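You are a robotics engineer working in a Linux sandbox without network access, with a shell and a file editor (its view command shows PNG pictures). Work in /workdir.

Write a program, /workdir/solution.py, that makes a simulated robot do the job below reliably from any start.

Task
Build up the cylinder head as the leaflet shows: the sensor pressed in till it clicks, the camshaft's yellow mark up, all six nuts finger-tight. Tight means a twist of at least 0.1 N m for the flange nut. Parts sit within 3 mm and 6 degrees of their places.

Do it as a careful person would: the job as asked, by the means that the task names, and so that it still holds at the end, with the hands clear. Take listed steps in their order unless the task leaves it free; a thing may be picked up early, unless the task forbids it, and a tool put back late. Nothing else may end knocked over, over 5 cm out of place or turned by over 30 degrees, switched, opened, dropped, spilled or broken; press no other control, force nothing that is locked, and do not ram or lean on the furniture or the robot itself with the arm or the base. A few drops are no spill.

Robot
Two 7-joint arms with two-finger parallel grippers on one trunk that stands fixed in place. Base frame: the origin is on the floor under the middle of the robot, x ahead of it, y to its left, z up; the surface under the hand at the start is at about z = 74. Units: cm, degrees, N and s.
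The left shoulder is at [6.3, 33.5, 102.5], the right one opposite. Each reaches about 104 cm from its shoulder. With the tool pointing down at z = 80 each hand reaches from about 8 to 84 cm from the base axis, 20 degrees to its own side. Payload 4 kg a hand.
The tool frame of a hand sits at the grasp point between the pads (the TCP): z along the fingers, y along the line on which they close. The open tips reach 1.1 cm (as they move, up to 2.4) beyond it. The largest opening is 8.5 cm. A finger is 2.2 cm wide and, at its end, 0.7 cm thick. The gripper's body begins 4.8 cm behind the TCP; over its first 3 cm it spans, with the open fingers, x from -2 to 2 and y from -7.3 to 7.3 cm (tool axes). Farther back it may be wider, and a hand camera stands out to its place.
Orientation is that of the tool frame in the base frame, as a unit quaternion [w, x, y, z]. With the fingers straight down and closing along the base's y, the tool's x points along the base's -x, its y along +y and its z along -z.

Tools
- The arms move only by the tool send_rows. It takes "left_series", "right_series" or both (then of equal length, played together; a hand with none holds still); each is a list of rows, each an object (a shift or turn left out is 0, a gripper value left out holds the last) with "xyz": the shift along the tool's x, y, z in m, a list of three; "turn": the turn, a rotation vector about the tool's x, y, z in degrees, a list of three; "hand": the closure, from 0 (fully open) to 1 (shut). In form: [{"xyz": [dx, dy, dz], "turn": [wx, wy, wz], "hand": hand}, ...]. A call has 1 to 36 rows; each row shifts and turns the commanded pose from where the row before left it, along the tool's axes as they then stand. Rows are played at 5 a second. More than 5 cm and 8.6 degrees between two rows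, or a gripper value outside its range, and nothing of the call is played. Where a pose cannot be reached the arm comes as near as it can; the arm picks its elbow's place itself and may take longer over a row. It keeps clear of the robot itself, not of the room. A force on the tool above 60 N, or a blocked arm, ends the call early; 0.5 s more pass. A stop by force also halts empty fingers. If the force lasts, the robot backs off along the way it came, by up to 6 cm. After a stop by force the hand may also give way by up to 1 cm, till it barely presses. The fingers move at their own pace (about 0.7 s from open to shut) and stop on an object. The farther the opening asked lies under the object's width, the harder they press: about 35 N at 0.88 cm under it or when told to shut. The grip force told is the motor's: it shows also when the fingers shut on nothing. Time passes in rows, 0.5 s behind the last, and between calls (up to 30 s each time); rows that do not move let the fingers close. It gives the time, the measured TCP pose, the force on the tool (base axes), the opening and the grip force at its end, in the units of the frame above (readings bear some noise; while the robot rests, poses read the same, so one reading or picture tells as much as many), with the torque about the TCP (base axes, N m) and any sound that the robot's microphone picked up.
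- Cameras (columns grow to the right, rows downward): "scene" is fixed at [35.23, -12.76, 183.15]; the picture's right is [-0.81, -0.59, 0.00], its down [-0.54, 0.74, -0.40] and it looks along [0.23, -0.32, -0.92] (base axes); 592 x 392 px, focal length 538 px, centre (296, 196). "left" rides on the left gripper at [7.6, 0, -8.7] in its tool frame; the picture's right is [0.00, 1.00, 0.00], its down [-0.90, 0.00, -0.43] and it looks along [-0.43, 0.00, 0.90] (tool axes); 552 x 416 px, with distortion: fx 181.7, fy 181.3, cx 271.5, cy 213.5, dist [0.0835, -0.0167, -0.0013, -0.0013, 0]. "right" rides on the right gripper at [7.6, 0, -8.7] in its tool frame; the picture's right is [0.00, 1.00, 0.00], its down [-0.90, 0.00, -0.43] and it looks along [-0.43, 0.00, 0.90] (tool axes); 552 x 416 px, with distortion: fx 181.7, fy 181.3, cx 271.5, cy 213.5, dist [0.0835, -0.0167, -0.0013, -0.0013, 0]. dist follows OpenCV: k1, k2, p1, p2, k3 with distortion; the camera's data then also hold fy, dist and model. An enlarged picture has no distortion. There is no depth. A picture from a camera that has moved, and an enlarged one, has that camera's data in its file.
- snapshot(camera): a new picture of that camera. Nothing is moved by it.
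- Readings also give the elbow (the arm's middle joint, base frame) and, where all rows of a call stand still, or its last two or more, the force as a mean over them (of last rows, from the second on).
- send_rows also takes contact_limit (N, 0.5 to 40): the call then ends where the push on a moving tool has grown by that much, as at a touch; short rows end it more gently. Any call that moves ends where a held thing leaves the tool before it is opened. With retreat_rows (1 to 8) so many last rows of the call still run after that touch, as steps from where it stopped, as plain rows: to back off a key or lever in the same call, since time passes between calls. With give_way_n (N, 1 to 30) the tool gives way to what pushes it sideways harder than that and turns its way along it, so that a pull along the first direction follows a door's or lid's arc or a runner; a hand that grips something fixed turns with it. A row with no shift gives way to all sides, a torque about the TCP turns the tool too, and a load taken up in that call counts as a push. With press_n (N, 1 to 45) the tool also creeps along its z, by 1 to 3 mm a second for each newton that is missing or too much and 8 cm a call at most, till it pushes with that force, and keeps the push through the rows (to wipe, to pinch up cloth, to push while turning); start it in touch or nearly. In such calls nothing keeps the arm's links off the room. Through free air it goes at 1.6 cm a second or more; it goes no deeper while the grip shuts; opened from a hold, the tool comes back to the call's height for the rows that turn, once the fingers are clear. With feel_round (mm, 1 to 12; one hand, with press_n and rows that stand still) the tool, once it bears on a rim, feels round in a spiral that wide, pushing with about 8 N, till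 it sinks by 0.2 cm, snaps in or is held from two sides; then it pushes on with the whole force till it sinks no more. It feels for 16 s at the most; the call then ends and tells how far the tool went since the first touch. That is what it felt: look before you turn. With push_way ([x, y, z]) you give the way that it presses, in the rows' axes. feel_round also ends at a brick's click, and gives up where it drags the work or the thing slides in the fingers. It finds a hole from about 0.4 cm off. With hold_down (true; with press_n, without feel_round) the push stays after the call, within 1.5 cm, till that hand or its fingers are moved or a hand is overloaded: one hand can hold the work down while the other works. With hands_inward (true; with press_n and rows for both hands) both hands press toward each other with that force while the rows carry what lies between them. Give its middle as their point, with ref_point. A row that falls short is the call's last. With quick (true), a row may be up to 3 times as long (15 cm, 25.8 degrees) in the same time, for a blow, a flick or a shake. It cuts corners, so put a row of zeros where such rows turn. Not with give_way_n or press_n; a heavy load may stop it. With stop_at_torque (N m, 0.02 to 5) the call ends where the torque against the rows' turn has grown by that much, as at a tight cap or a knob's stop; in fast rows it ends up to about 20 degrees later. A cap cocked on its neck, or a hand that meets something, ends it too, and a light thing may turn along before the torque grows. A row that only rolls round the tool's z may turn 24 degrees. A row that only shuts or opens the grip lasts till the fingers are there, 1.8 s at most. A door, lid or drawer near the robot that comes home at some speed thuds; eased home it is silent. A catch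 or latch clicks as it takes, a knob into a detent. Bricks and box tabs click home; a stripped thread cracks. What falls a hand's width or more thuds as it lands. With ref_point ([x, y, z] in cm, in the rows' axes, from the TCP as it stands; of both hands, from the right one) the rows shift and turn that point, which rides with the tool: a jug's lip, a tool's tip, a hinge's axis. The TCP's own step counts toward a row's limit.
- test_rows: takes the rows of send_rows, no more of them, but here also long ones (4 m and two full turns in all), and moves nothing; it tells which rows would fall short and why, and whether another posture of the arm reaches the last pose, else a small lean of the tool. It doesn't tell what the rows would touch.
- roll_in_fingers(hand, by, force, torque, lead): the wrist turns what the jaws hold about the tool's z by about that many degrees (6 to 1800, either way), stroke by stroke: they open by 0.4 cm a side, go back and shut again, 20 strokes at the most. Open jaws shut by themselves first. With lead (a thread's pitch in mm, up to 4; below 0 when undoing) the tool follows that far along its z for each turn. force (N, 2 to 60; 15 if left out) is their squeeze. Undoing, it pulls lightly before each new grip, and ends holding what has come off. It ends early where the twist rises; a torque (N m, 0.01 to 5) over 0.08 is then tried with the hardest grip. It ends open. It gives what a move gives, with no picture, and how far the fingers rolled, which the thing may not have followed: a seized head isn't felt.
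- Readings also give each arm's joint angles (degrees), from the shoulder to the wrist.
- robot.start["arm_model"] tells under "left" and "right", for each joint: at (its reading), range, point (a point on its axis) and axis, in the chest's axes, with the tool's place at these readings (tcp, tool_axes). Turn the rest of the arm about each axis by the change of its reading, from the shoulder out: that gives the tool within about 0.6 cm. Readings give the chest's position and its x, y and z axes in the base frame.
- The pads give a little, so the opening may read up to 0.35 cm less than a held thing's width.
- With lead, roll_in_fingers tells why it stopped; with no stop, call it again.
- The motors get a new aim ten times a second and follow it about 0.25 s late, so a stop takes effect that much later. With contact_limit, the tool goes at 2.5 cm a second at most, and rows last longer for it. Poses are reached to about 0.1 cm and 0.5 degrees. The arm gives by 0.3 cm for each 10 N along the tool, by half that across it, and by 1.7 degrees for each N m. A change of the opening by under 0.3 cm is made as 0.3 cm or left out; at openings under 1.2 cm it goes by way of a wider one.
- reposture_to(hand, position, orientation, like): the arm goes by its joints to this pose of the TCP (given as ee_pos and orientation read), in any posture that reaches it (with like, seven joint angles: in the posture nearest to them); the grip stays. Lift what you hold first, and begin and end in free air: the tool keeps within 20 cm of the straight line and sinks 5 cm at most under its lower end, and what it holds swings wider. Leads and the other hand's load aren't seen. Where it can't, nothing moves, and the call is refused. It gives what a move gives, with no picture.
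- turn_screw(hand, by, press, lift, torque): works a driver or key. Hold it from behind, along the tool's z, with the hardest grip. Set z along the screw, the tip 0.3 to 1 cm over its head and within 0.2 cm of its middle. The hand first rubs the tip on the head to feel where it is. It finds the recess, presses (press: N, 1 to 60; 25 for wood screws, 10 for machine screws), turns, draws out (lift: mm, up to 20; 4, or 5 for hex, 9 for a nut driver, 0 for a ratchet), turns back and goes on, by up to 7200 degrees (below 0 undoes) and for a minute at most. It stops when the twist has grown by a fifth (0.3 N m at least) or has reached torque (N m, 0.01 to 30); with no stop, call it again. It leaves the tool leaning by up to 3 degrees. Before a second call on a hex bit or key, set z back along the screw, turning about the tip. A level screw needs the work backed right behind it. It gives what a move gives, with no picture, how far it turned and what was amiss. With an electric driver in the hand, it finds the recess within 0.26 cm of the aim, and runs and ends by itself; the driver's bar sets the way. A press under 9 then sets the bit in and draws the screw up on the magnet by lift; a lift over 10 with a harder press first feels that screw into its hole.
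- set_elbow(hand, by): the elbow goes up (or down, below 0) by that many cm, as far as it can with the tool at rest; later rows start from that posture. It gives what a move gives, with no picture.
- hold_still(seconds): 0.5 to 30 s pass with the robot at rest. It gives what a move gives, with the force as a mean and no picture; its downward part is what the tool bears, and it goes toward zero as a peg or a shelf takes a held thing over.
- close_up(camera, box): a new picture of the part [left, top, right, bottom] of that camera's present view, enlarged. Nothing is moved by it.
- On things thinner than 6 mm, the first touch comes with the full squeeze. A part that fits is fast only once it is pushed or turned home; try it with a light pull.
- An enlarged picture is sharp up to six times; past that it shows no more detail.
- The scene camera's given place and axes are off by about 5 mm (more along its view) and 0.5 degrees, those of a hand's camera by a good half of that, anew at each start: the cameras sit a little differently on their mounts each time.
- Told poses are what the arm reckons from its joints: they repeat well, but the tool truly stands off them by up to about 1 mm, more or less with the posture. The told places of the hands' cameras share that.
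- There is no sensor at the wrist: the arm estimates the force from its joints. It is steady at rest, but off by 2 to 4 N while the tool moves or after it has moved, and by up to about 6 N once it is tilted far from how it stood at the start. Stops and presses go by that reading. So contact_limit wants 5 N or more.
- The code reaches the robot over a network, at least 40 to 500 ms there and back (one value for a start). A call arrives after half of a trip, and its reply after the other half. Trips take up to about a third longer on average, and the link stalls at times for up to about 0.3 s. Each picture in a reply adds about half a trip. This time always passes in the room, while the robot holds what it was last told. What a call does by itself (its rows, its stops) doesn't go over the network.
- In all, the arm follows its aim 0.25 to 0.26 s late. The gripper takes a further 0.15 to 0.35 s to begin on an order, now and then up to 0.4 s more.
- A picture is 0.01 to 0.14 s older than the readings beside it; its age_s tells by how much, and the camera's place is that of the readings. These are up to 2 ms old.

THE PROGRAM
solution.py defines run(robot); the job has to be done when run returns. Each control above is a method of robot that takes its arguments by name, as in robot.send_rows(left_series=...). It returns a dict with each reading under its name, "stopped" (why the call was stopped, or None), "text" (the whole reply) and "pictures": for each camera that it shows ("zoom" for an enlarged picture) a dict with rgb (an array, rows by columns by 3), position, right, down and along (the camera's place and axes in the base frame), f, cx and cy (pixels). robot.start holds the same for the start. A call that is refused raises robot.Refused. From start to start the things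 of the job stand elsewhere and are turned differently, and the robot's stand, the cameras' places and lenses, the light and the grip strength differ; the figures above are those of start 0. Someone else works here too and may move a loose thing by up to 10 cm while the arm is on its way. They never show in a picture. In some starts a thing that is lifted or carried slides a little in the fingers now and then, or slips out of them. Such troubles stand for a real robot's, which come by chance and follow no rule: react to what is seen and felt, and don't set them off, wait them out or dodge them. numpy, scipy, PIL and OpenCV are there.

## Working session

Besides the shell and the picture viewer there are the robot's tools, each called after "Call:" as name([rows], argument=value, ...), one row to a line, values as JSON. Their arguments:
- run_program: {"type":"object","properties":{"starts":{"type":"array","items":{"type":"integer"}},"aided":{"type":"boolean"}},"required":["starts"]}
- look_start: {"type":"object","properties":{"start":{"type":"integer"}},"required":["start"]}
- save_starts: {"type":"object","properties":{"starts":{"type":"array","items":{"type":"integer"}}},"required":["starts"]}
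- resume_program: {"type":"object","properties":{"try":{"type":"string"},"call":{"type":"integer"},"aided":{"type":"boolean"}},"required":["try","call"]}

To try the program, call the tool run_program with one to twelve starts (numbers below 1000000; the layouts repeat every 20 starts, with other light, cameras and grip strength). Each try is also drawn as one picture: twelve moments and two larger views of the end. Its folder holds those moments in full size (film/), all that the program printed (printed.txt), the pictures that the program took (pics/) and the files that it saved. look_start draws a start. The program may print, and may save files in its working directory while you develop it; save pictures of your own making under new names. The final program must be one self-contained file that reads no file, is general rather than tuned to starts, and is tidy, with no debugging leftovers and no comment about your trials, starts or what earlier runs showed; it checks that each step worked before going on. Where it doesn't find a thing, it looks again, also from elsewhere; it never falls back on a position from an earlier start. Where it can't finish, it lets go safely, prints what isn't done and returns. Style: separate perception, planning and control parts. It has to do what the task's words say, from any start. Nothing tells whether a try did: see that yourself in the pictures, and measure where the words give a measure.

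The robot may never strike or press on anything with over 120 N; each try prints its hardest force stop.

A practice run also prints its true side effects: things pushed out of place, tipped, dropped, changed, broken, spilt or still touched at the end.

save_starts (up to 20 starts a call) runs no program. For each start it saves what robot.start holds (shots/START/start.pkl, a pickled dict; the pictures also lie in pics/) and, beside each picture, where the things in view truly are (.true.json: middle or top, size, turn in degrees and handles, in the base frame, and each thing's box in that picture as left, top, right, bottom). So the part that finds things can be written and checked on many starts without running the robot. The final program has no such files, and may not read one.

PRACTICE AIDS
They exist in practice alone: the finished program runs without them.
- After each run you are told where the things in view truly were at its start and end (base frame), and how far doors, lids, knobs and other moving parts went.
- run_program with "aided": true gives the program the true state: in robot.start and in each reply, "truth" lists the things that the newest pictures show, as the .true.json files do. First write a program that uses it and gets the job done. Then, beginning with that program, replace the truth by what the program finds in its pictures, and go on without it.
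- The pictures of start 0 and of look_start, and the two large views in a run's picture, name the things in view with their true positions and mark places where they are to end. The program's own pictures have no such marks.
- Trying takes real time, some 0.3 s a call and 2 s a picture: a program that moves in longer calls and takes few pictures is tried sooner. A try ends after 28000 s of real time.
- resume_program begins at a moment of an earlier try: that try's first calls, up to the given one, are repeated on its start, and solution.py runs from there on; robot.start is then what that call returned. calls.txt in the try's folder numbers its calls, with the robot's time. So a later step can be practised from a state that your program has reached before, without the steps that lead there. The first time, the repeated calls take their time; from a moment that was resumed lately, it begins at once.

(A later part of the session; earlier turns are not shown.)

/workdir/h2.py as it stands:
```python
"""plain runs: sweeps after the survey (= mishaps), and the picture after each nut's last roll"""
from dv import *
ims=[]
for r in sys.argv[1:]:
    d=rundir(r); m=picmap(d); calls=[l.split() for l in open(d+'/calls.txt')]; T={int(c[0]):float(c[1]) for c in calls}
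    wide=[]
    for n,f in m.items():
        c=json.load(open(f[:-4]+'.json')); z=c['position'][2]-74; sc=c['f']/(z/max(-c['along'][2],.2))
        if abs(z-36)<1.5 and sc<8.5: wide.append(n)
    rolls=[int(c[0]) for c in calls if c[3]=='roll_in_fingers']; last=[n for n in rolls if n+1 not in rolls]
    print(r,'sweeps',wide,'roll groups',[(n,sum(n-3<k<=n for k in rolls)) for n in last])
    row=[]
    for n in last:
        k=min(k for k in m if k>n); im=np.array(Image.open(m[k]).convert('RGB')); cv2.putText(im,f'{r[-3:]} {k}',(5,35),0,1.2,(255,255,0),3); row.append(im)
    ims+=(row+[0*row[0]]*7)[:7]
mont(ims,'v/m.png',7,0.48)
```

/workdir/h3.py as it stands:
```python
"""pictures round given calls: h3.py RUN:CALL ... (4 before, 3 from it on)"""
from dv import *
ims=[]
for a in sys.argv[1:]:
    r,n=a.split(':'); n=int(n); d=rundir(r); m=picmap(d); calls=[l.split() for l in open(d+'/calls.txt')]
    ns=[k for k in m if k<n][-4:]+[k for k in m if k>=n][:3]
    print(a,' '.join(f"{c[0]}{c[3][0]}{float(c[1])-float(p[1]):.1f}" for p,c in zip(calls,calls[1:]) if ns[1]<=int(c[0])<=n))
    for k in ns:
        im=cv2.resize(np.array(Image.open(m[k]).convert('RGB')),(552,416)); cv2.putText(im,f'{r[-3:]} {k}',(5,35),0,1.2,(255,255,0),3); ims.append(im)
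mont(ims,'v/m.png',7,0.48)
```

View /workdir/v/m.png

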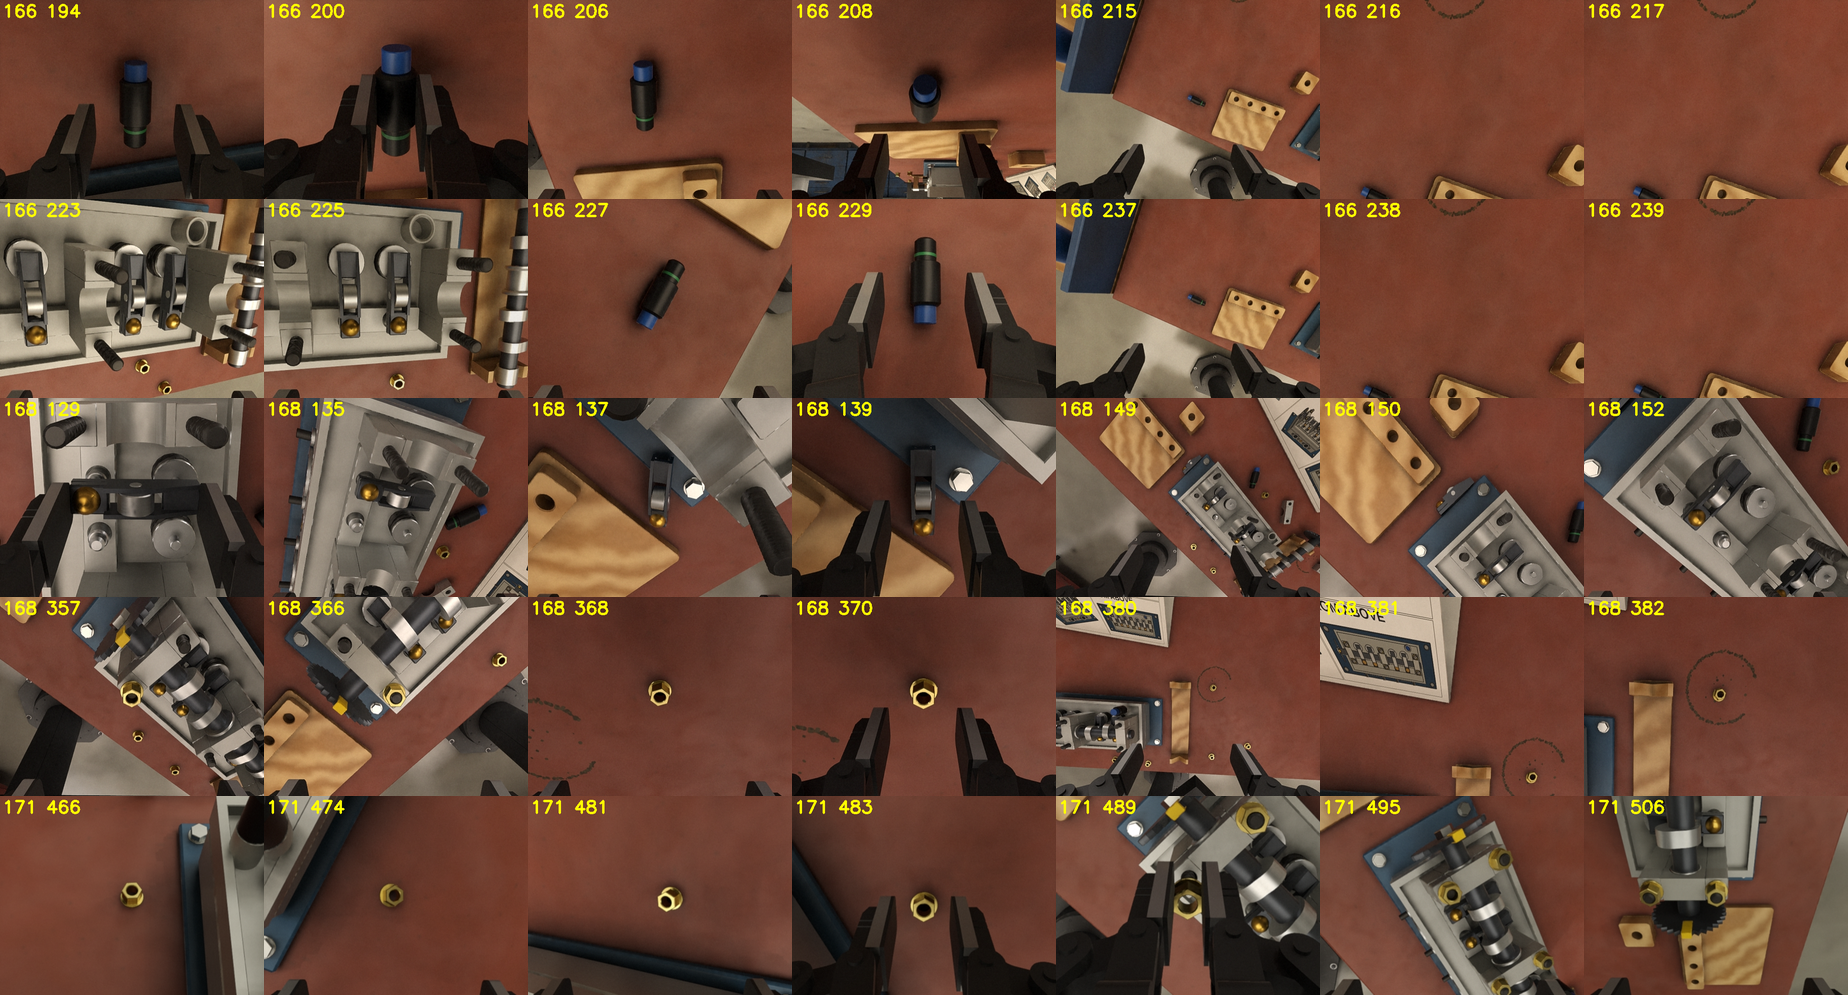

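Call:
run_program(starts=[173,174,175,176,177,178,179])

```text
start 173: the program ran to its end; ended at 2047 s after 477 calls; force stops 0; side effects: none; picture: runs/045_start173/film.png
truly, at the start (base frame, cm): lash adjuster middle [86.1, 29.9, 75.8], turned -126.0 degrees; roller follower middle [65.6, 17.2, 75.7], turned -81.0 degrees; lash adjuster middle [77.0, 17.4, 75.8], turned 133.0 degrees; roller follower middle [54.0, 6.1, 74.9], turned -178.0 degrees; lash adjuster middle [59.1, 46.6, 75.8], turned -12.0 degrees; roller follower middle [56.9, 7.8, 74.7], turned -179.0 degrees; lash adjuster middle [57.8, 43.1, 75.8], turned -107.0 degrees; roller follower middle [79.0, 0.0, 74.9], turned 140.0 degrees; camshaft middle [71.0, -21.3, 78.1], turned 175.0 degrees; bearing cap middle [69.4, -38.3, 74.9], turned 20.0 degrees; bearing cap middle [84.2, -33.1, 74.9], turned -39.0 degrees; bearing cap middle [62.7, -44.1, 74.9], turned 126.0 degrees; flange nut middle [52.8, -2.9, 74.6], turned -159.0 degrees; flange nut middle [54.2, -20.5, 74.6], turned 36.0 degrees; flange nut middle [64.7, -32.5, 74.6], turned 164.0 degrees; flange nut middle [53.6, -40.0, 74.6], turned 16.0 degrees
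truly, at the end (base frame, cm): lash adjuster middle [63.8, -2.0, 80.8], turned -79.0 degrees; roller follower middle [66.0, -5.5, 83.1], turned -90.0 degrees; lash adjuster middle [63.8, -5.5, 80.8], turned 34.0 degrees; roller follower middle [66.0, 5.0, 83.1], turned -90.0 degrees; lash adjuster middle [63.8, 8.4, 80.8], turned -147.0 degrees; roller follower middle [66.0, -2.0, 83.1], turned -90.0 degrees; lash adjuster middle [63.8, 5.0, 80.8], turned 147.0 degrees; roller follower middle [65.9, 8.4, 83.1], turned -90.0 degrees; camshaft middle [66.0, 2.7, 85.3], turned -90.0 degrees; bearing cap middle [66.0, 1.4, 86.2], turned 90.0 degrees; bearing cap middle [66.0, 11.9, 86.2], turned 90.0 degrees; bearing cap middle [66.0, -9.0, 86.2], turned 90.0 degrees; flange nut middle [68.4, 1.5, 87.6], turned -160.0 degrees; flange nut middle [63.6, 12.0, 87.6], turned 45.0 degrees; flange nut middle [63.6, -9.0, 87.6], turned -161.0 degrees; flange nut middle [68.4, 12.0, 87.6], turned -41.0 degrees
Done: all parts were seen in their places, the sensor is home, the mark is up and the nuts are tight.

start 174: the program ran to its end; ended at 1946 s after 474 calls; force stops 0; side effects: none; picture: runs/045_start174/film.png
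truly, at the start (base frame, cm): lash adjuster middle [66.8, -47.9, 75.8], turned 142.0 degrees; roller follower middle [69.7, -53.4, 74.9], turned -20.0 degrees; lash adjuster middle [50.6, -61.8, 75.8], turned -156.0 degrees; roller follower middle [61.5, -21.0, 75.4], turned 6.0 degrees; lash adjuster middle [51.6, -29.6, 75.8], turned 147.0 degrees; roller follower middle [86.4, -39.9, 74.9], turned 15.0 degrees; lash adjuster middle [48.3, -34.0, 75.8], turned -39.0 degrees; roller follower middle [57.8, -63.2, 74.9], turned -63.0 degrees; camshaft middle [38.2, -66.3, 78.1], turned 135.0 degrees; bearing cap middle [17.9, -82.6, 74.9], turned -149.0 degrees; bearing cap middle [15.5, -65.4, 74.9], turned 118.0 degrees; bearing cap middle [7.8, -79.6, 74.9], turned -78.0 degrees; flange nut middle [32.9, -44.9, 74.6], turned 23.0 degrees; flange nut middle [44.2, -81.3, 74.6], turned 32.0 degrees; flange nut middle [23.0, -65.6, 74.6], turned -150.0 degrees; flange nut middle [22.6, -59.2, 74.6], turned 44.0 degrees
truly, at the end (base frame, cm): lash adjuster middle [44.8, -52.6, 80.8], turned -147.0 degrees; roller follower middle [53.8, -46.7, 83.1], turned -136.0 degrees; lash adjuster middle [47.2, -50.1, 80.8], turned 101.0 degrees; roller follower middle [56.2, -44.2, 83.1], turned -134.0 degrees; lash adjuster middle [54.6, -42.6, 80.8], turned -141.0 degrees; roller follower middle [46.3, -54.1, 83.1], turned -135.0 degrees; lash adjuster middle [52.2, -45.1, 80.8], turned 15.0 degrees; roller follower middle [48.8, -51.6, 83.1], turned -135.0 degrees; camshaft middle [52.1, -48.3, 85.3], turned -135.0 degrees; bearing cap middle [43.8, -56.6, 86.2], turned -135.0 degrees; bearing cap middle [51.2, -49.1, 86.2], turned -135.0 degrees; bearing cap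 middle [58.7, -41.8, 86.2], turned 45.0 degrees; flange nut middle [60.4, -43.4, 87.6], turned 44.0 degrees; flange nut middle [49.6, -47.4, 87.6], turned 104.0 degrees; flange nut middle [57.0, -40.0, 87.6], turned -72.0 degrees; flange nut middle [53.0, -50.8, 87.6], turned 93.0 degrees
Done: all parts were seen in their places, the sensor is home, the mark is up and the nuts are tight.

start 175: the program ran to its end; ended at 2020 s after 509 calls; force stops 0; side effects: none; picture: runs/045_start175/film.png
truly, at the start (base frame, cm): lash adjuster middle [52.5, 12.7, 75.8], turned 77.0 degrees; roller follower middle [55.6, 42.7, 74.9], turned -126.0 degrees; lash adjuster middle [52.8, 29.7, 76.7], turned 180.0 degrees; roller follower middle [76.7, 4.0, 74.9], turned 19.0 degrees; lash adjuster middle [76.9, 36.1, 75.8], turned -90.0 degrees; roller follower middle [55.8, 1.3, 74.9], turned 156.0 degrees; lash adjuster middle [62.6, 44.2, 75.8], turned -89.0 degrees; roller follower middle [58.6, 25.5, 75.8], turned 32.0 degrees; camshaft middle [68.5, -21.8, 78.1], turned 178.0 degrees; bearing cap middle [82.1, -13.1, 74.9], turned -65.0 degrees; bearing cap middle [55.2, -44.2, 74.9], turned 45.0 degrees; bearing cap middle [69.6, -44.0, 74.9], turned -28.0 degrees; flange nut middle [54.9, -4.8, 74.6], turned -68.0 degrees; flange nut middle [75.5, -37.3, 74.6], turned -82.0 degrees; flange nut middle [57.0, -33.4, 74.6], turned -38.0 degrees; flange nut middle [68.4, -30.5, 74.6], turned -11.0 degrees
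truly, at the end (base frame, cm): lash adjuster middle [63.8, 8.5, 80.8], turned 125.0 degrees; roller follower middle [66.0, 8.5, 83.1], turned -90.0 degrees; lash adjuster middle [63.8, -2.0, 80.8], turned -145.0 degrees; roller follower middle [66.0, -5.5, 83.1], turned -91.0 degrees; roller follower middle [65.9, -2.0, 83.1], turned -89.0 degrees; lash adjuster middle [63.8, -5.5, 80.8], turned 167.0 degrees; roller follower middle [65.9, 5.0, 83.1], turned -90.0 degrees; camshaft middle [66.0, 2.8, 85.3], turned -90.0 degrees; bearing cap middle [66.0, 12.0, 86.2], turned -90.0 degrees; bearing cap middle [66.0, -9.0, 86.2], turned 89.0 degrees; bearing cap middle [66.0, 1.5, 86.2], turned 90.0 degrees; flange nut middle [63.6, 12.0, 87.6], turned 44.0 degrees; flange nut middle [63.6, -9.0, 87.6], turned -40.0 degrees; flange nut middle [68.4, 1.5, 87.6], turned -40.0 degrees; flange nut middle [68.4, -9.0, 87.6], turned 15.0 degrees; flange nut middle [63.6, 1.5, 87.6], turned -93.0 degrees
Done: all parts were seen in their places, the sensor is home, the mark is up and the nuts are tight.

start 176: the program ran to its end; ended at 1929 s after 483 calls; force stops 0; side effects: none; picture: runs/045_start176/film.png
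truly, at the start (base frame, cm): lash adjuster middle [47.3, 72.1, 75.8], turned 131.0 degrees; roller follower middle [28.8, 89.6, 74.9], turned 97.0 degrees; lash adjuster middle [44.7, 70.4, 75.8], turned 111.0 degrees; roller follower middle [12.1, 82.5, 74.9], turned 19.0 degrees; lash adjuster middle [22.3, 54.7, 75.8], turned 131.0 degrees; roller follower middle [15.5, 69.4, 75.8], turned 86.0 degrees; lash adjuster middle [34.3, 49.0, 76.6], turned -34.0 degrees; roller follower middle [26.5, 59.2, 75.5], turned 82.0 degrees; camshaft middle [64.1, 36.7, 78.1], turned -141.0 degrees; bearing cap middle [38.9, 37.9, 74.9], turned 137.0 degrees; bearing cap middle [58.2, 63.3, 74.9], turned -83.0 degrees; bearing cap middle [76.0, 19.2, 74.9], turned -109.0 degrees; flange nut middle [52.8, 22.7, 74.6], turned 32.0 degrees; flange nut middle [78.3, 46.9, 74.6], turned 35.0 degrees; flange nut middle [77.7, 24.9, 74.6], turned 104.0 degrees; flange nut middle [66.0, 26.7, 74.6], turned -20.0 degrees
truly, at the end (base frame, cm): lash adjuster middle [35.6, 54.7, 80.8], turned 61.0 degrees; roller follower middle [37.1, 56.2, 83.1], turned -45.0 degrees; lash adjuster middle [43.0, 47.2, 80.8], turned 26.0 degrees; roller follower middle [47.1, 46.3, 83.1], turned -45.0 degrees; lash adjuster middle [38.0, 52.2, 80.8], turned -159.0 degrees; roller follower middle [44.6, 48.8, 83.1], turned -45.0 degrees; lash adjuster middle [45.5, 44.8, 80.8], turned -128.0 degrees; roller follower middle [39.6, 53.7, 83.1], turned -45.0 degrees; camshaft middle [41.2, 52.1, 85.3], turned -45.0 degrees; bearing cap middle [34.7, 58.7, 86.2], turned 135.0 degrees; bearing cap middle [49.5, 43.9, 86.2], turned -45.0 degrees; bearing cap middle [42.1, 51.2, 86.2], turned 135.0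 degrees; flange nut middle [43.8, 53.0, 87.6], turned 74.0 degrees; flange nut middle [40.4, 49.6, 87.6], turned 20.0 degrees; flange nut middle [33.0, 57.0, 87.6], turned 155.0 degrees; flange nut middle [47.8, 42.1, 87.6], turned 4.0 degrees
Done: all parts were seen in their places, the sensor is home, the mark is up and the nuts are tight.

start 177: the program ran to its end; ended at 2098 s after 477 calls; force stops 0; side effects: none; picture: runs/045_start177/film.png
truly, at the start (base frame, cm): lash adjuster middle [59.3, 34.7, 74.6], turned 178.0 degrees; roller follower middle [52.7, 58.9, 74.9], turned 178.0 degrees; lash adjuster middle [53.8, 16.1, 75.8], turned -139.0 degrees; roller follower middle [79.2, 33.5, 74.9], turned -137.0 degrees; lash adjuster middle [52.2, 46.4, 75.8], turned -125.0 degrees; roller follower middle [55.8, 29.7, 75.3], turned -116.0 degrees; lash adjuster middle [71.9, 46.8, 75.8], turned -90.0 degrees; roller follower middle [53.5, 23.1, 74.9], turned 133.0 degrees; camshaft middle [71.3, -5.3, 78.1], turned -170.0 degrees; bearing cap middle [81.7, -18.6, 74.9], turned 164.0 degrees; bearing cap middle [69.5, -19.0, 74.9], turned -14.0 degrees; bearing cap middle [68.9, -27.7, 74.9], turned 126.0 degrees; flange nut middle [88.4, -23.1, 74.6], turned -86.0 degrees; flange nut middle [82.0, 12.3, 74.6], turned -141.0 degrees; flange nut middle [59.5, -19.6, 74.6], turned 96.0 degrees; flange nut middle [54.1, -9.5, 74.6], turned 28.0 degrees
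truly, at the end (base frame, cm): lash adjuster middle [63.8, 19.9, 80.8], turned -125.0 degrees; roller follower middle [66.0, 20.0, 83.1], turned -90.0 degrees; lash adjuster middle [63.8, 9.4, 80.8], turned -99.0 degrees; roller follower middle [66.0, 13.0, 83.1], turned -90.0 degrees; lash adjuster middle [63.8, 13.0, 80.8], turned 124.0 degrees; roller follower middle [66.0, 9.4, 83.1], turned -90.0 degrees; roller follower middle [66.0, 23.5, 83.1], turned -90.0 degrees; camshaft middle [66.0, 17.7, 85.3], turned -90.0 degrees; bearing cap middle [66.0, 16.5, 86.2], turned -90.0 degrees; bearing cap middle [66.0, 27.0, 86.2], turned -90.0 degrees; bearing cap middle [66.0, 6.0, 86.2], turned 89.0 degrees; flange nut middle [63.6, 27.0, 87.6], turned -86.0 degrees; flange nut middle [68.4, 27.0, 87.6], turned -130.0 degrees; flange nut middle [63.6, 6.0, 87.6], turned 89.0 degrees; flange nut middle [68.4, 16.5, 87.6], turned 45.0 degrees; flange nut middle [68.4, 6.0, 87.6], turned -99.0 degrees
Done: all parts were seen in their places, the sensor is home, the mark is up and the nuts are tight.

start 178: the program ran to its end; ended at 2056 s after 504 calls; force stops 0; side effects: none; picture: runs/045_start178/film.png
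truly, at the start (base frame, cm): lash adjuster middle [73.3, 25.3, 75.8], turned 10.0 degrees; roller follower middle [75.8, 35.3, 74.9], turned -93.0 degrees; lash adjuster middle [54.2, 3.0, 75.8], turned -52.0 degrees; roller follower middle [51.7, 21.4, 74.9], turned -149.0 degrees; lash adjuster middle [87.9, 21.1, 75.8], turned -2.0 degrees; roller follower middle [55.5, 10.1, 74.9], turned -7.0 degrees; lash adjuster middle [58.9, 23.7, 76.7], turned 29.0 degrees; roller follower middle [54.2, 38.7, 74.9], turned -5.0 degrees; camshaft middle [82.8, -4.0, 76.2], turned 89.0 degrees; bearing cap middle [58.3, -55.1, 74.9], turned 61.0 degrees; bearing cap middle [74.8, -40.1, 74.9], turned -140.0 degrees; bearing cap middle [59.4, -34.3, 74.9], turned 55.0 degrees; flange nut middle [77.2, -18.2, 74.6], turned 13.0 degrees; flange nut middle [62.5, -41.3, 74.6], turned 65.0 degrees; flange nut middle [53.4, -42.7, 74.6], turned 114.0 degrees; flange nut middle [78.5, -32.9, 74.6], turned 124.0 degrees
truly, at the end (base frame, cm): lash adjuster middle [63.8, -10.5, 80.8], turned 16.0 degrees; roller follower middle [66.0, 0.0, 83.1], turned -90.0 degrees; lash adjuster middle [63.8, 0.0, 80.8], turned -9.0 degrees; roller follower middle [65.9, -7.0, 83.1], turned -91.0 degrees; lash adjuster middle [63.8, -7.0, 80.8], turned 34.0 degrees; roller follower middle [65.9, -10.5, 83.1], turned -90.0 degrees; lash adjuster middle [63.8, 3.5, 80.8], turned 83.0 degrees; roller follower middle [66.0, 3.5, 83.1], turned -90.0 degrees; camshaft middle [66.0, -2.3, 85.3], turned -90.0 degrees; bearing cap middle [66.0, -14.0, 86.2], turned 90.0 degrees; bearing cap middle [66.0, -3.6, 86.2], turned -90.0 degrees; bearing cap middle [66.0, 6.9, 86.2], turned 90.0 degrees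; flange nut middle [68.4, -3.5, 87.6], turned 21.0 degrees; flange nut middle [63.6, -3.5, 87.6], turned 88.0 degrees; flange nut middle [68.4, -14.0, 87.6], turned 134.0 degrees; flange nut middle [63.6, 7.0, 87.6], turned 145.0 degrees
Done: all parts were seen in their places, the sensor is home, the mark is up and the nuts are tight.

start 179: the program ran to its end; ended at 2037 s after 468 calls; force stops 0; side effects: none; picture: runs/045_start179/film.png
truly, at the start (base frame, cm): lash adjuster middle [80.5, 16.7, 75.8], turned 94.0 degrees; roller follower middle [67.4, 8.5, 75.5], turned 157.0 degrees; lash adjuster middle [55.7, 5.9, 75.8], turned -16.0 degrees; roller follower middle [83.3, -4.5, 74.9], turned -43.0 degrees; lash adjuster middle [72.0, 4.7, 76.6], turned -90.0 degrees; roller follower middle [77.6, 23.7, 74.9], turned 51.0 degrees; lash adjuster middle [59.9, 9.5, 74.6], turned 0.0 degrees; roller follower middle [58.3, 35.0, 74.9], turned 91.0 degrees; camshaft middle [70.1, -31.2, 78.1], turned -170.0 degrees; bearing cap middle [72.8, -53.4, 74.9], turned -75.0 degrees; bearing cap middle [80.4, -16.9, 74.9], turned 41.0 degrees; bearing cap middle [74.0, -43.7, 74.9], turned -163.0 degrees; flange nut middle [53.2, -18.5, 74.6], turned 108.0 degrees; flange nut middle [59.9, -45.4, 74.6], turned -80.0 degrees; flange nut middle [54.8, -41.9, 74.6], turned -33.0 degrees; flange nut middle [68.2, -58.8, 74.6], turned -21.0 degrees
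truly, at the end (base frame, cm): lash adjuster middle [63.8, -15.5, 80.8], turned 13.0 degrees; roller follower middle [66.0, -12.0, 83.1], turned -90.0 degrees; lash adjuster middle [63.8, -5.0, 80.8], turned 82.0 degrees; roller follower middle [66.0, -15.5, 83.1], turned -90.0 degrees; lash adjuster middle [63.8, -1.5, 80.8], turned 95.0 degrees; roller follower middle [66.0, -5.0, 83.1], turned -90.0 degrees; lash adjuster middle [63.8, -12.0, 80.8], turned -79.0 degrees; roller follower middle [66.0, -1.5, 83.1], turned -90.0 degrees; camshaft middle [66.0, -7.2, 85.3], turned -90.0 degrees; bearing cap middle [66.0, -8.5, 86.2], turned 90.0 degrees; bearing cap middle [66.0, 1.9, 86.2], turned 90.0 degrees; bearing cap middle [66.0, -19.0, 86.2], turned -89.0 degrees; flange nut middle [63.6, -8.5, 87.6], turned 150.0 degrees; flange nut middle [63.6, 2.0, 87.6], turned -41.0 degrees; flange nut middle [68.4, 2.0, 87.6], turned 20.0 degrees; flange nut middle [63.6, -19.0, 87.6], turned -1.0 degrees
Done: all parts were seen in their places, the sensor is home, the mark is up and the nuts are tight.
```

```bash
cd /workdir && export OMP_NUM_THREADS=1 OPENBLAS_NUM_THREADS=1; md5sum solution.py final_v10.py; R=$(cd runs; ls -d 045_*); python3 h2.py $R 2>&1 | tail -8 | cut -c1-300; timeout 550 python3 h4.py $R 2>&1 | tail -8
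```

```text
68b304c99fd0d992b6e70af9bf7313d4  solution.py
68b304c99fd0d992b6e70af9bf7313d4  final_v10.py
045_start173 sweeps [12, 20, 26] roll groups [(340, 3), (365, 3), (391, 3), (418, 3), (444, 3), (472, 3)]
045_start174 sweeps [12, 18, 26, 243] roll groups [(344, 3), (369, 3), (394, 3), (419, 3), (444, 3), (469, 3)]
045_start175 sweeps [11, 19, 27, 34, 37, 42, 44, 46, 50, 53, 57, 61, 64] roll groups [(377, 3), (402, 3), (427, 3), (453, 3), (478, 3), (505, 3)]
045_start176 sweeps [13, 19, 26, 32, 35, 38, 253] roll groups [(354, 3), (379, 3), (404, 3), (429, 3), (454, 3), (479, 3)]
045_start177 sweeps [11, 17, 24] roll groups [(340, 3), (365, 3), (390, 3), (416, 3), (444, 3), (473, 3)]
045_start178 sweeps [12, 18, 25, 247, 267] roll groups [(369, 3), (394, 3), (419, 3), (444, 3), (471, 3), (499, 3)]
045_start179 sweeps [13, 21, 28, 255] roll groups [(334, 3), (360, 3), (387, 3), (412, 3), (437, 3), (463, 3)]
045_start173 roll [0.9, 1.2, 1.3, 1.4, 1.4] sensor dz [-0.04, -0.0, -0.04]
045_start174 roll [10.7, 1.1, 0.8, 0.1] sensor dz [-0.05, 0.07, -0.09, 0.07]
045_start175 roll [-0.1, -1.1, -0.5, 0.5] sensor dz [0.01, 0.05]
045_start176 roll [2.0, 0.6, 0.1, 1.6, 1.7] sensor dz [-0.05, 0.04]
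045_start177 roll [2.6, 1.7, 1.7, 1.7, 1.4] sensor dz [-0.05, -0.01, -0.04, 0.05, 0.06]
045_start178 roll [-0.7, 0.5, -0.2, -0.6, -0.2] sensor dz [0.02, -0.03]
045_start179 roll [-0.4, -0.4, -1.0, -1.1] sensor dz [0.12, -0.04, -0.0]
```

View /workdir/v/m.png

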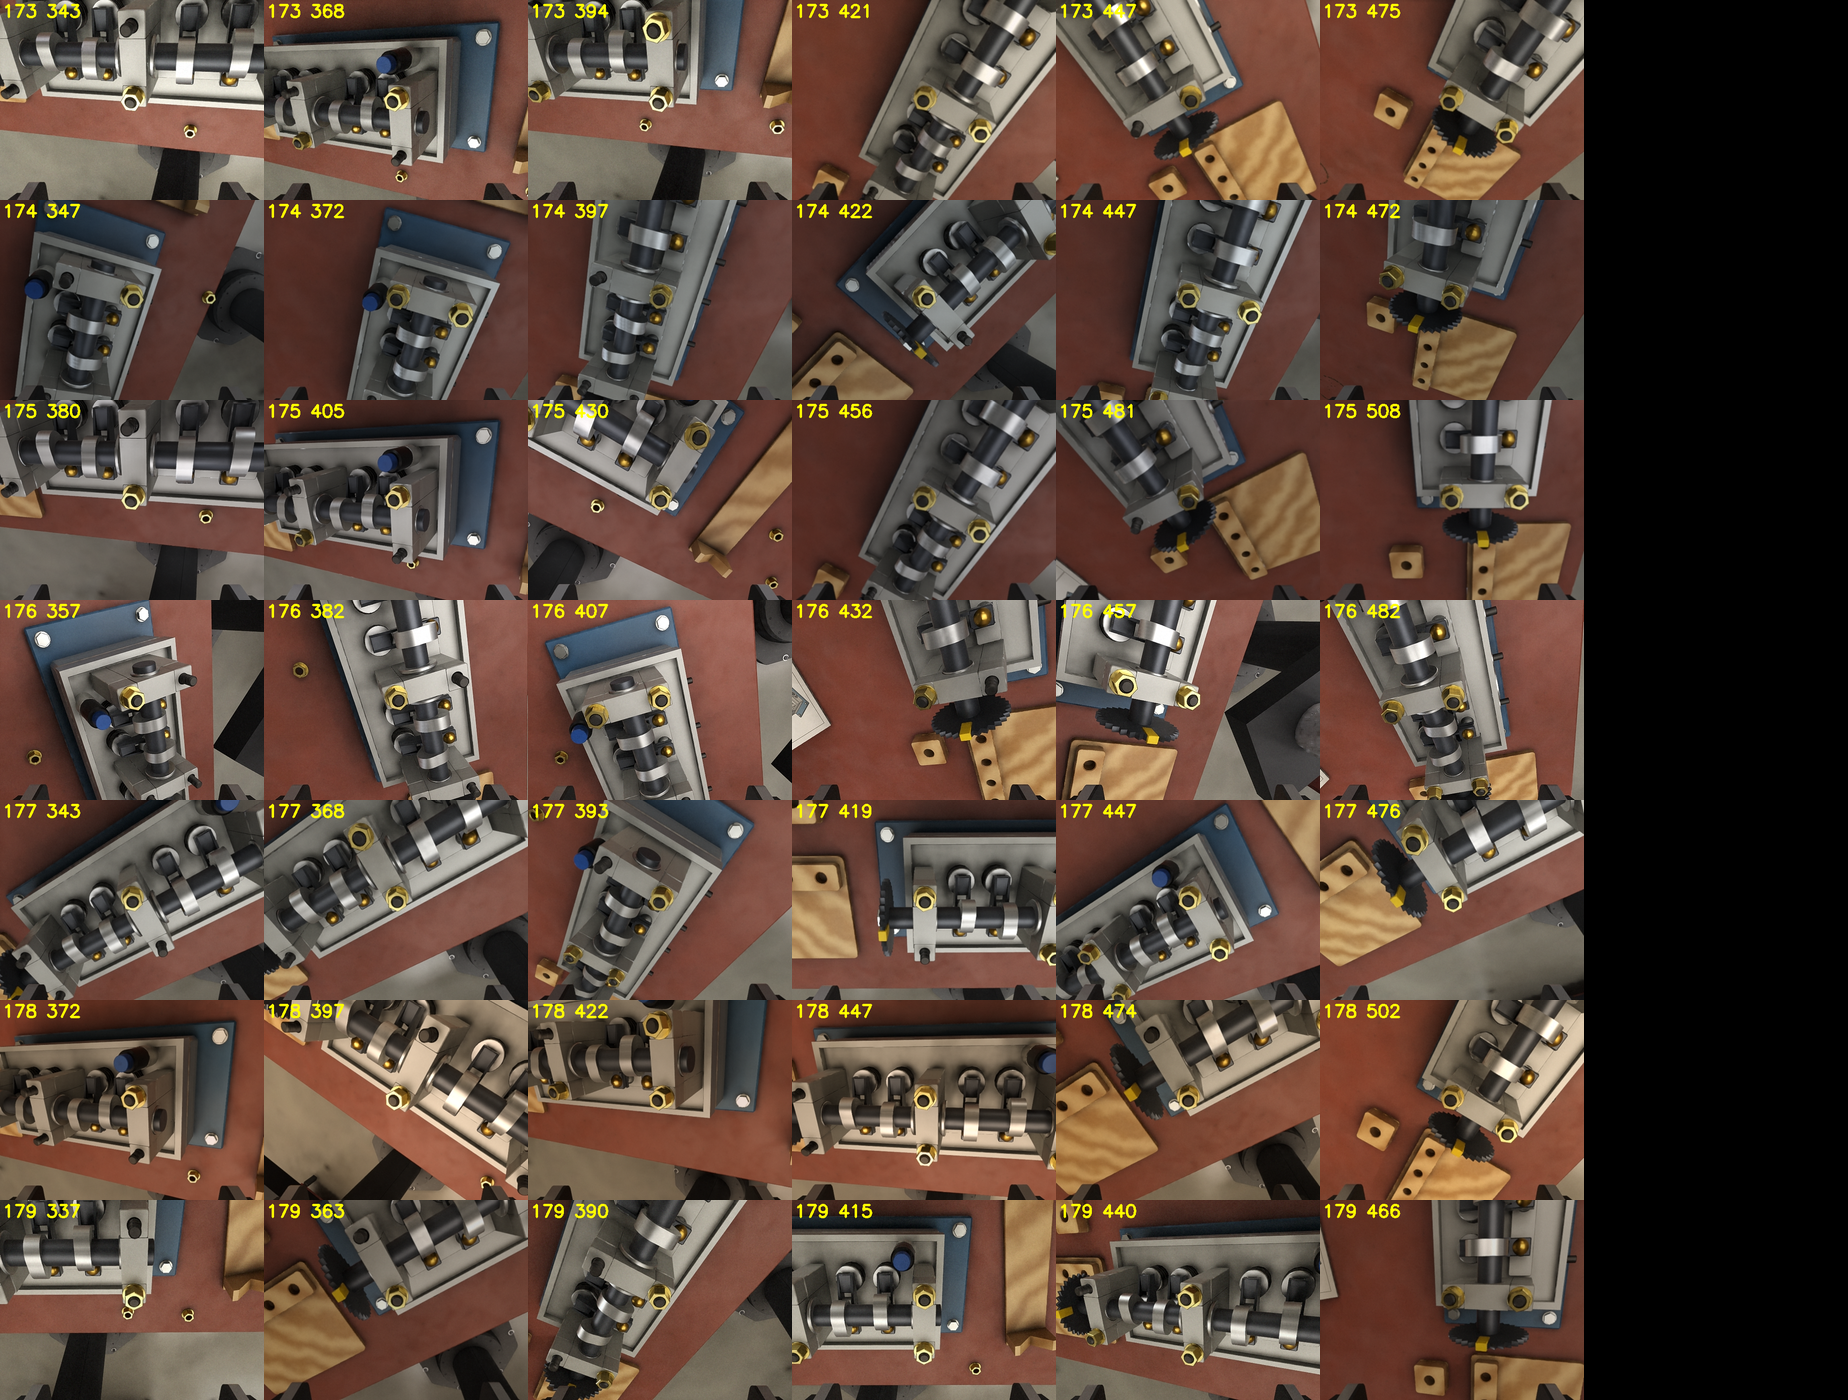

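```bash
cd /workdir && export OMP_NUM_THREADS=1 OPENBLAS_NUM_THREADS=1; python3 h3.py 045_start174:243 045_start176:253 045_start178:247 045_start178:267 045_start179:255 2>&1 | tail -8 | cut -c1-300; grep -n "open(\|pickle\|import \|truth\|sleep\|print(" solution.py | head -30; grep -n -i "#.*\(start [0-9]\|trial\|earlier run\|debug\|todo\)" solution.py | head
```

```text
045_start174:243 230c0.3 231s2.0 232s4.9 233s1.5 234s1.4 235s2.6 236c0.3 237s3.5 238c0.2 239s2.3 240s0.9 241s1.4 242s2.4 243c0.2
045_start176:253 240c0.1 241s3.5 242c0.1 243s3.8 244c0.1 245s2.3 246s1.4 247s1.4 248s1.3 249s1.4 250s1.2 251s1.3 252s3.4 253c0.2
045_start178:247 231c0.1 232s2.2 233s1.4 234s1.5 235s2.4 236s1.6 237s1.3 238s17.8 239s5.8 240c0.1 241s20.3 242c0.1 243s1.7 244s0.8 245s1.2 246s4.3 247c0.1
045_start178:267 255c0.2 256s4.9 257c0.1 258s3.9 259c0.1 260s2.2 261s1.5 262s1.9 263s1.4 264s1.3 265s1.2 266s4.3 267c0.2
045_start179:255 246c0.2 247s6.0 248c0.2 249s3.5 250c0.2 251s1.8 252s0.9 253s1.4 254s2.4 255c0.3
6:from collections import Counter
7:from contextlib import suppress
8:from copy import copy
9:from dataclasses import dataclass
10:from functools import cached_property, lru_cache
11:from itertools import product
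12:from operator import itemgetter
14:import cv2
15:import numpy as np
16:from scipy import fft
17:from scipy.spatial.transform import Rotation
2616:        print(f"Giving up: {trouble}. Not done:", ", ".join(f"{count} x {name}" for name, count in undone.items()))
2618:        print("Done: all parts were seen in their places, the sensor is home, the mark is up and the nuts are tight.")
```

View /workdir/v/m.png

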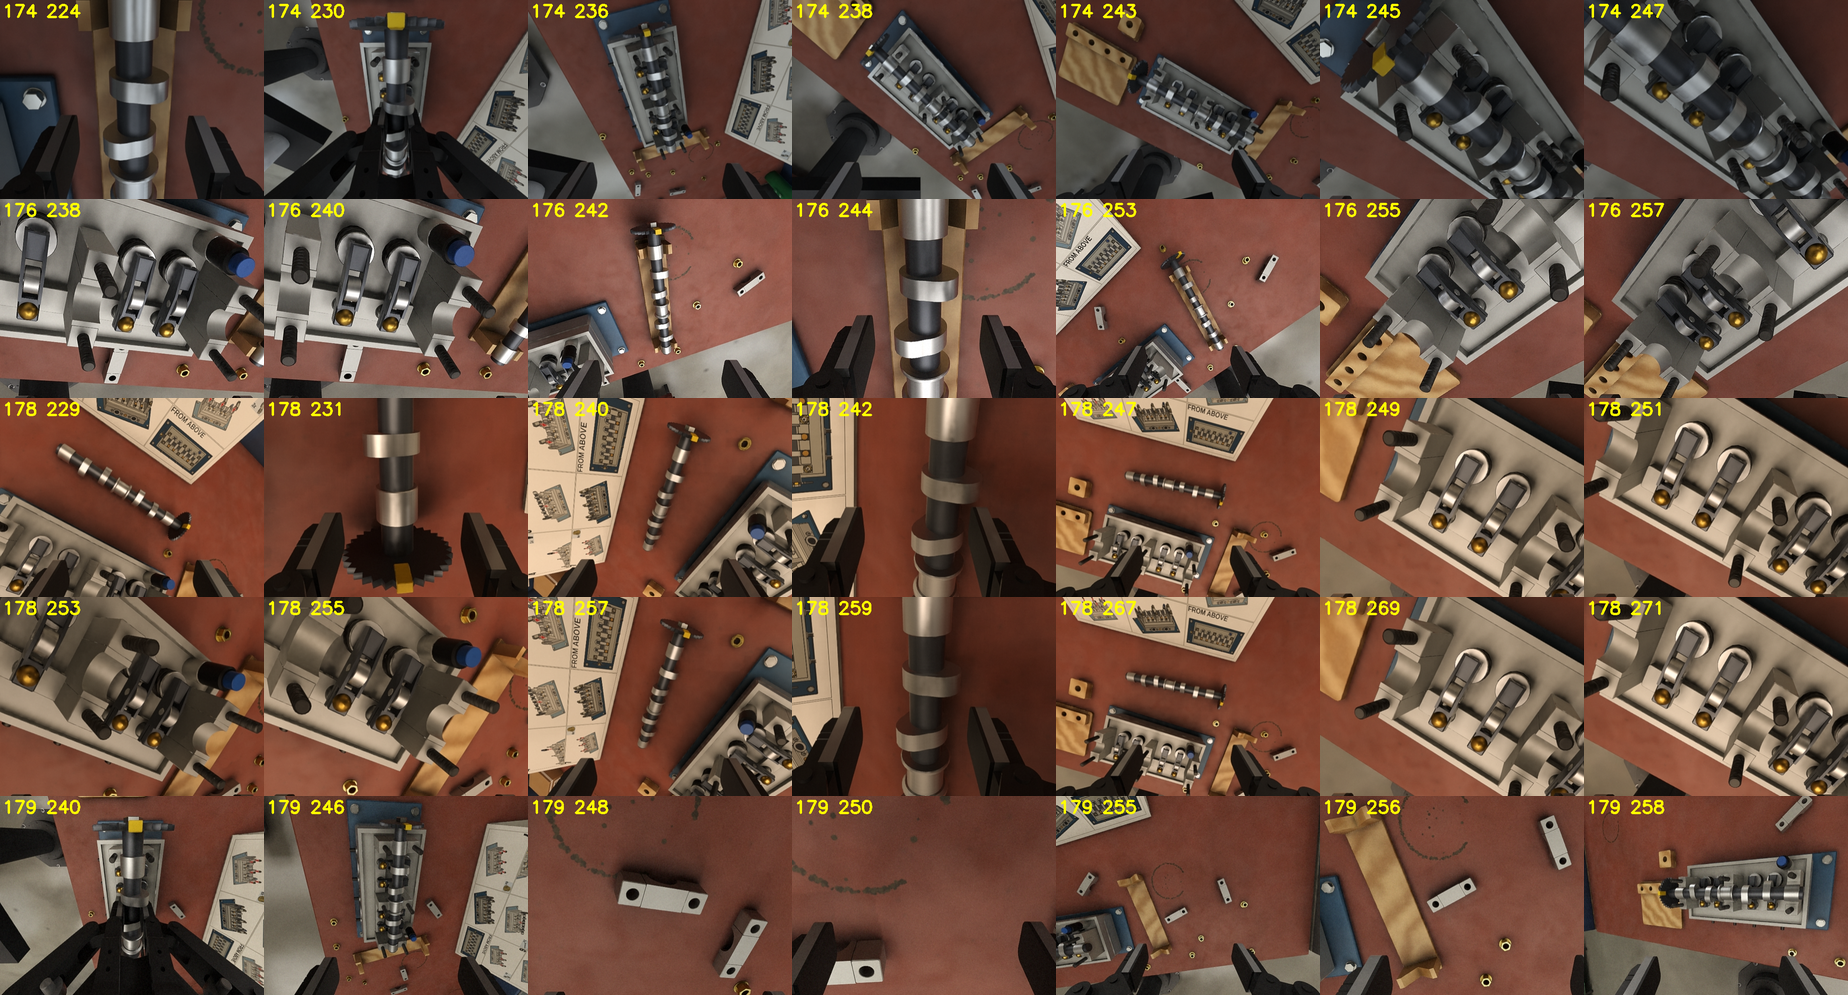

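View /workdir/runs/045_start174/film.png

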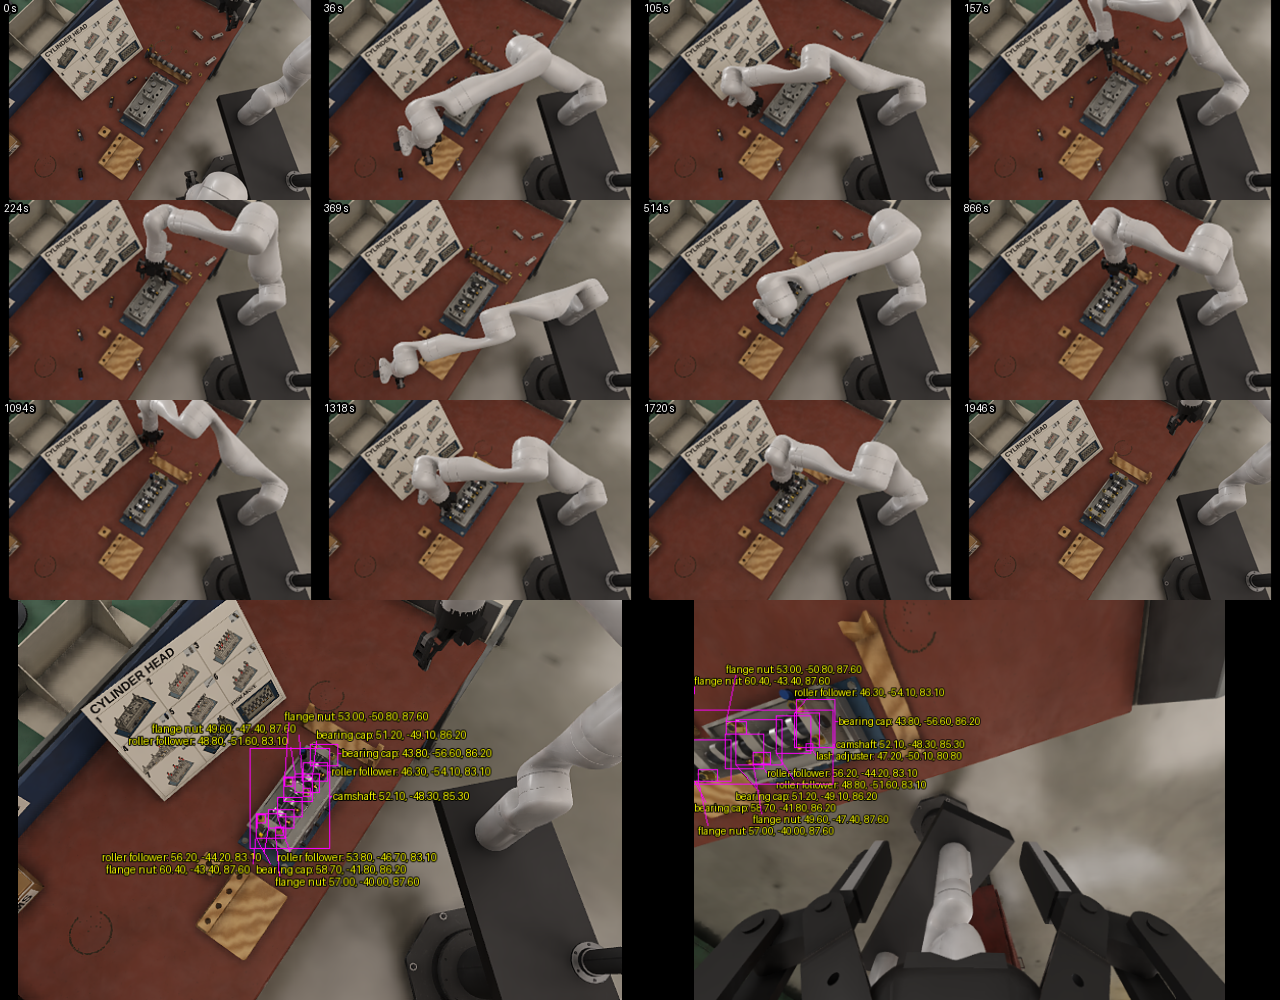

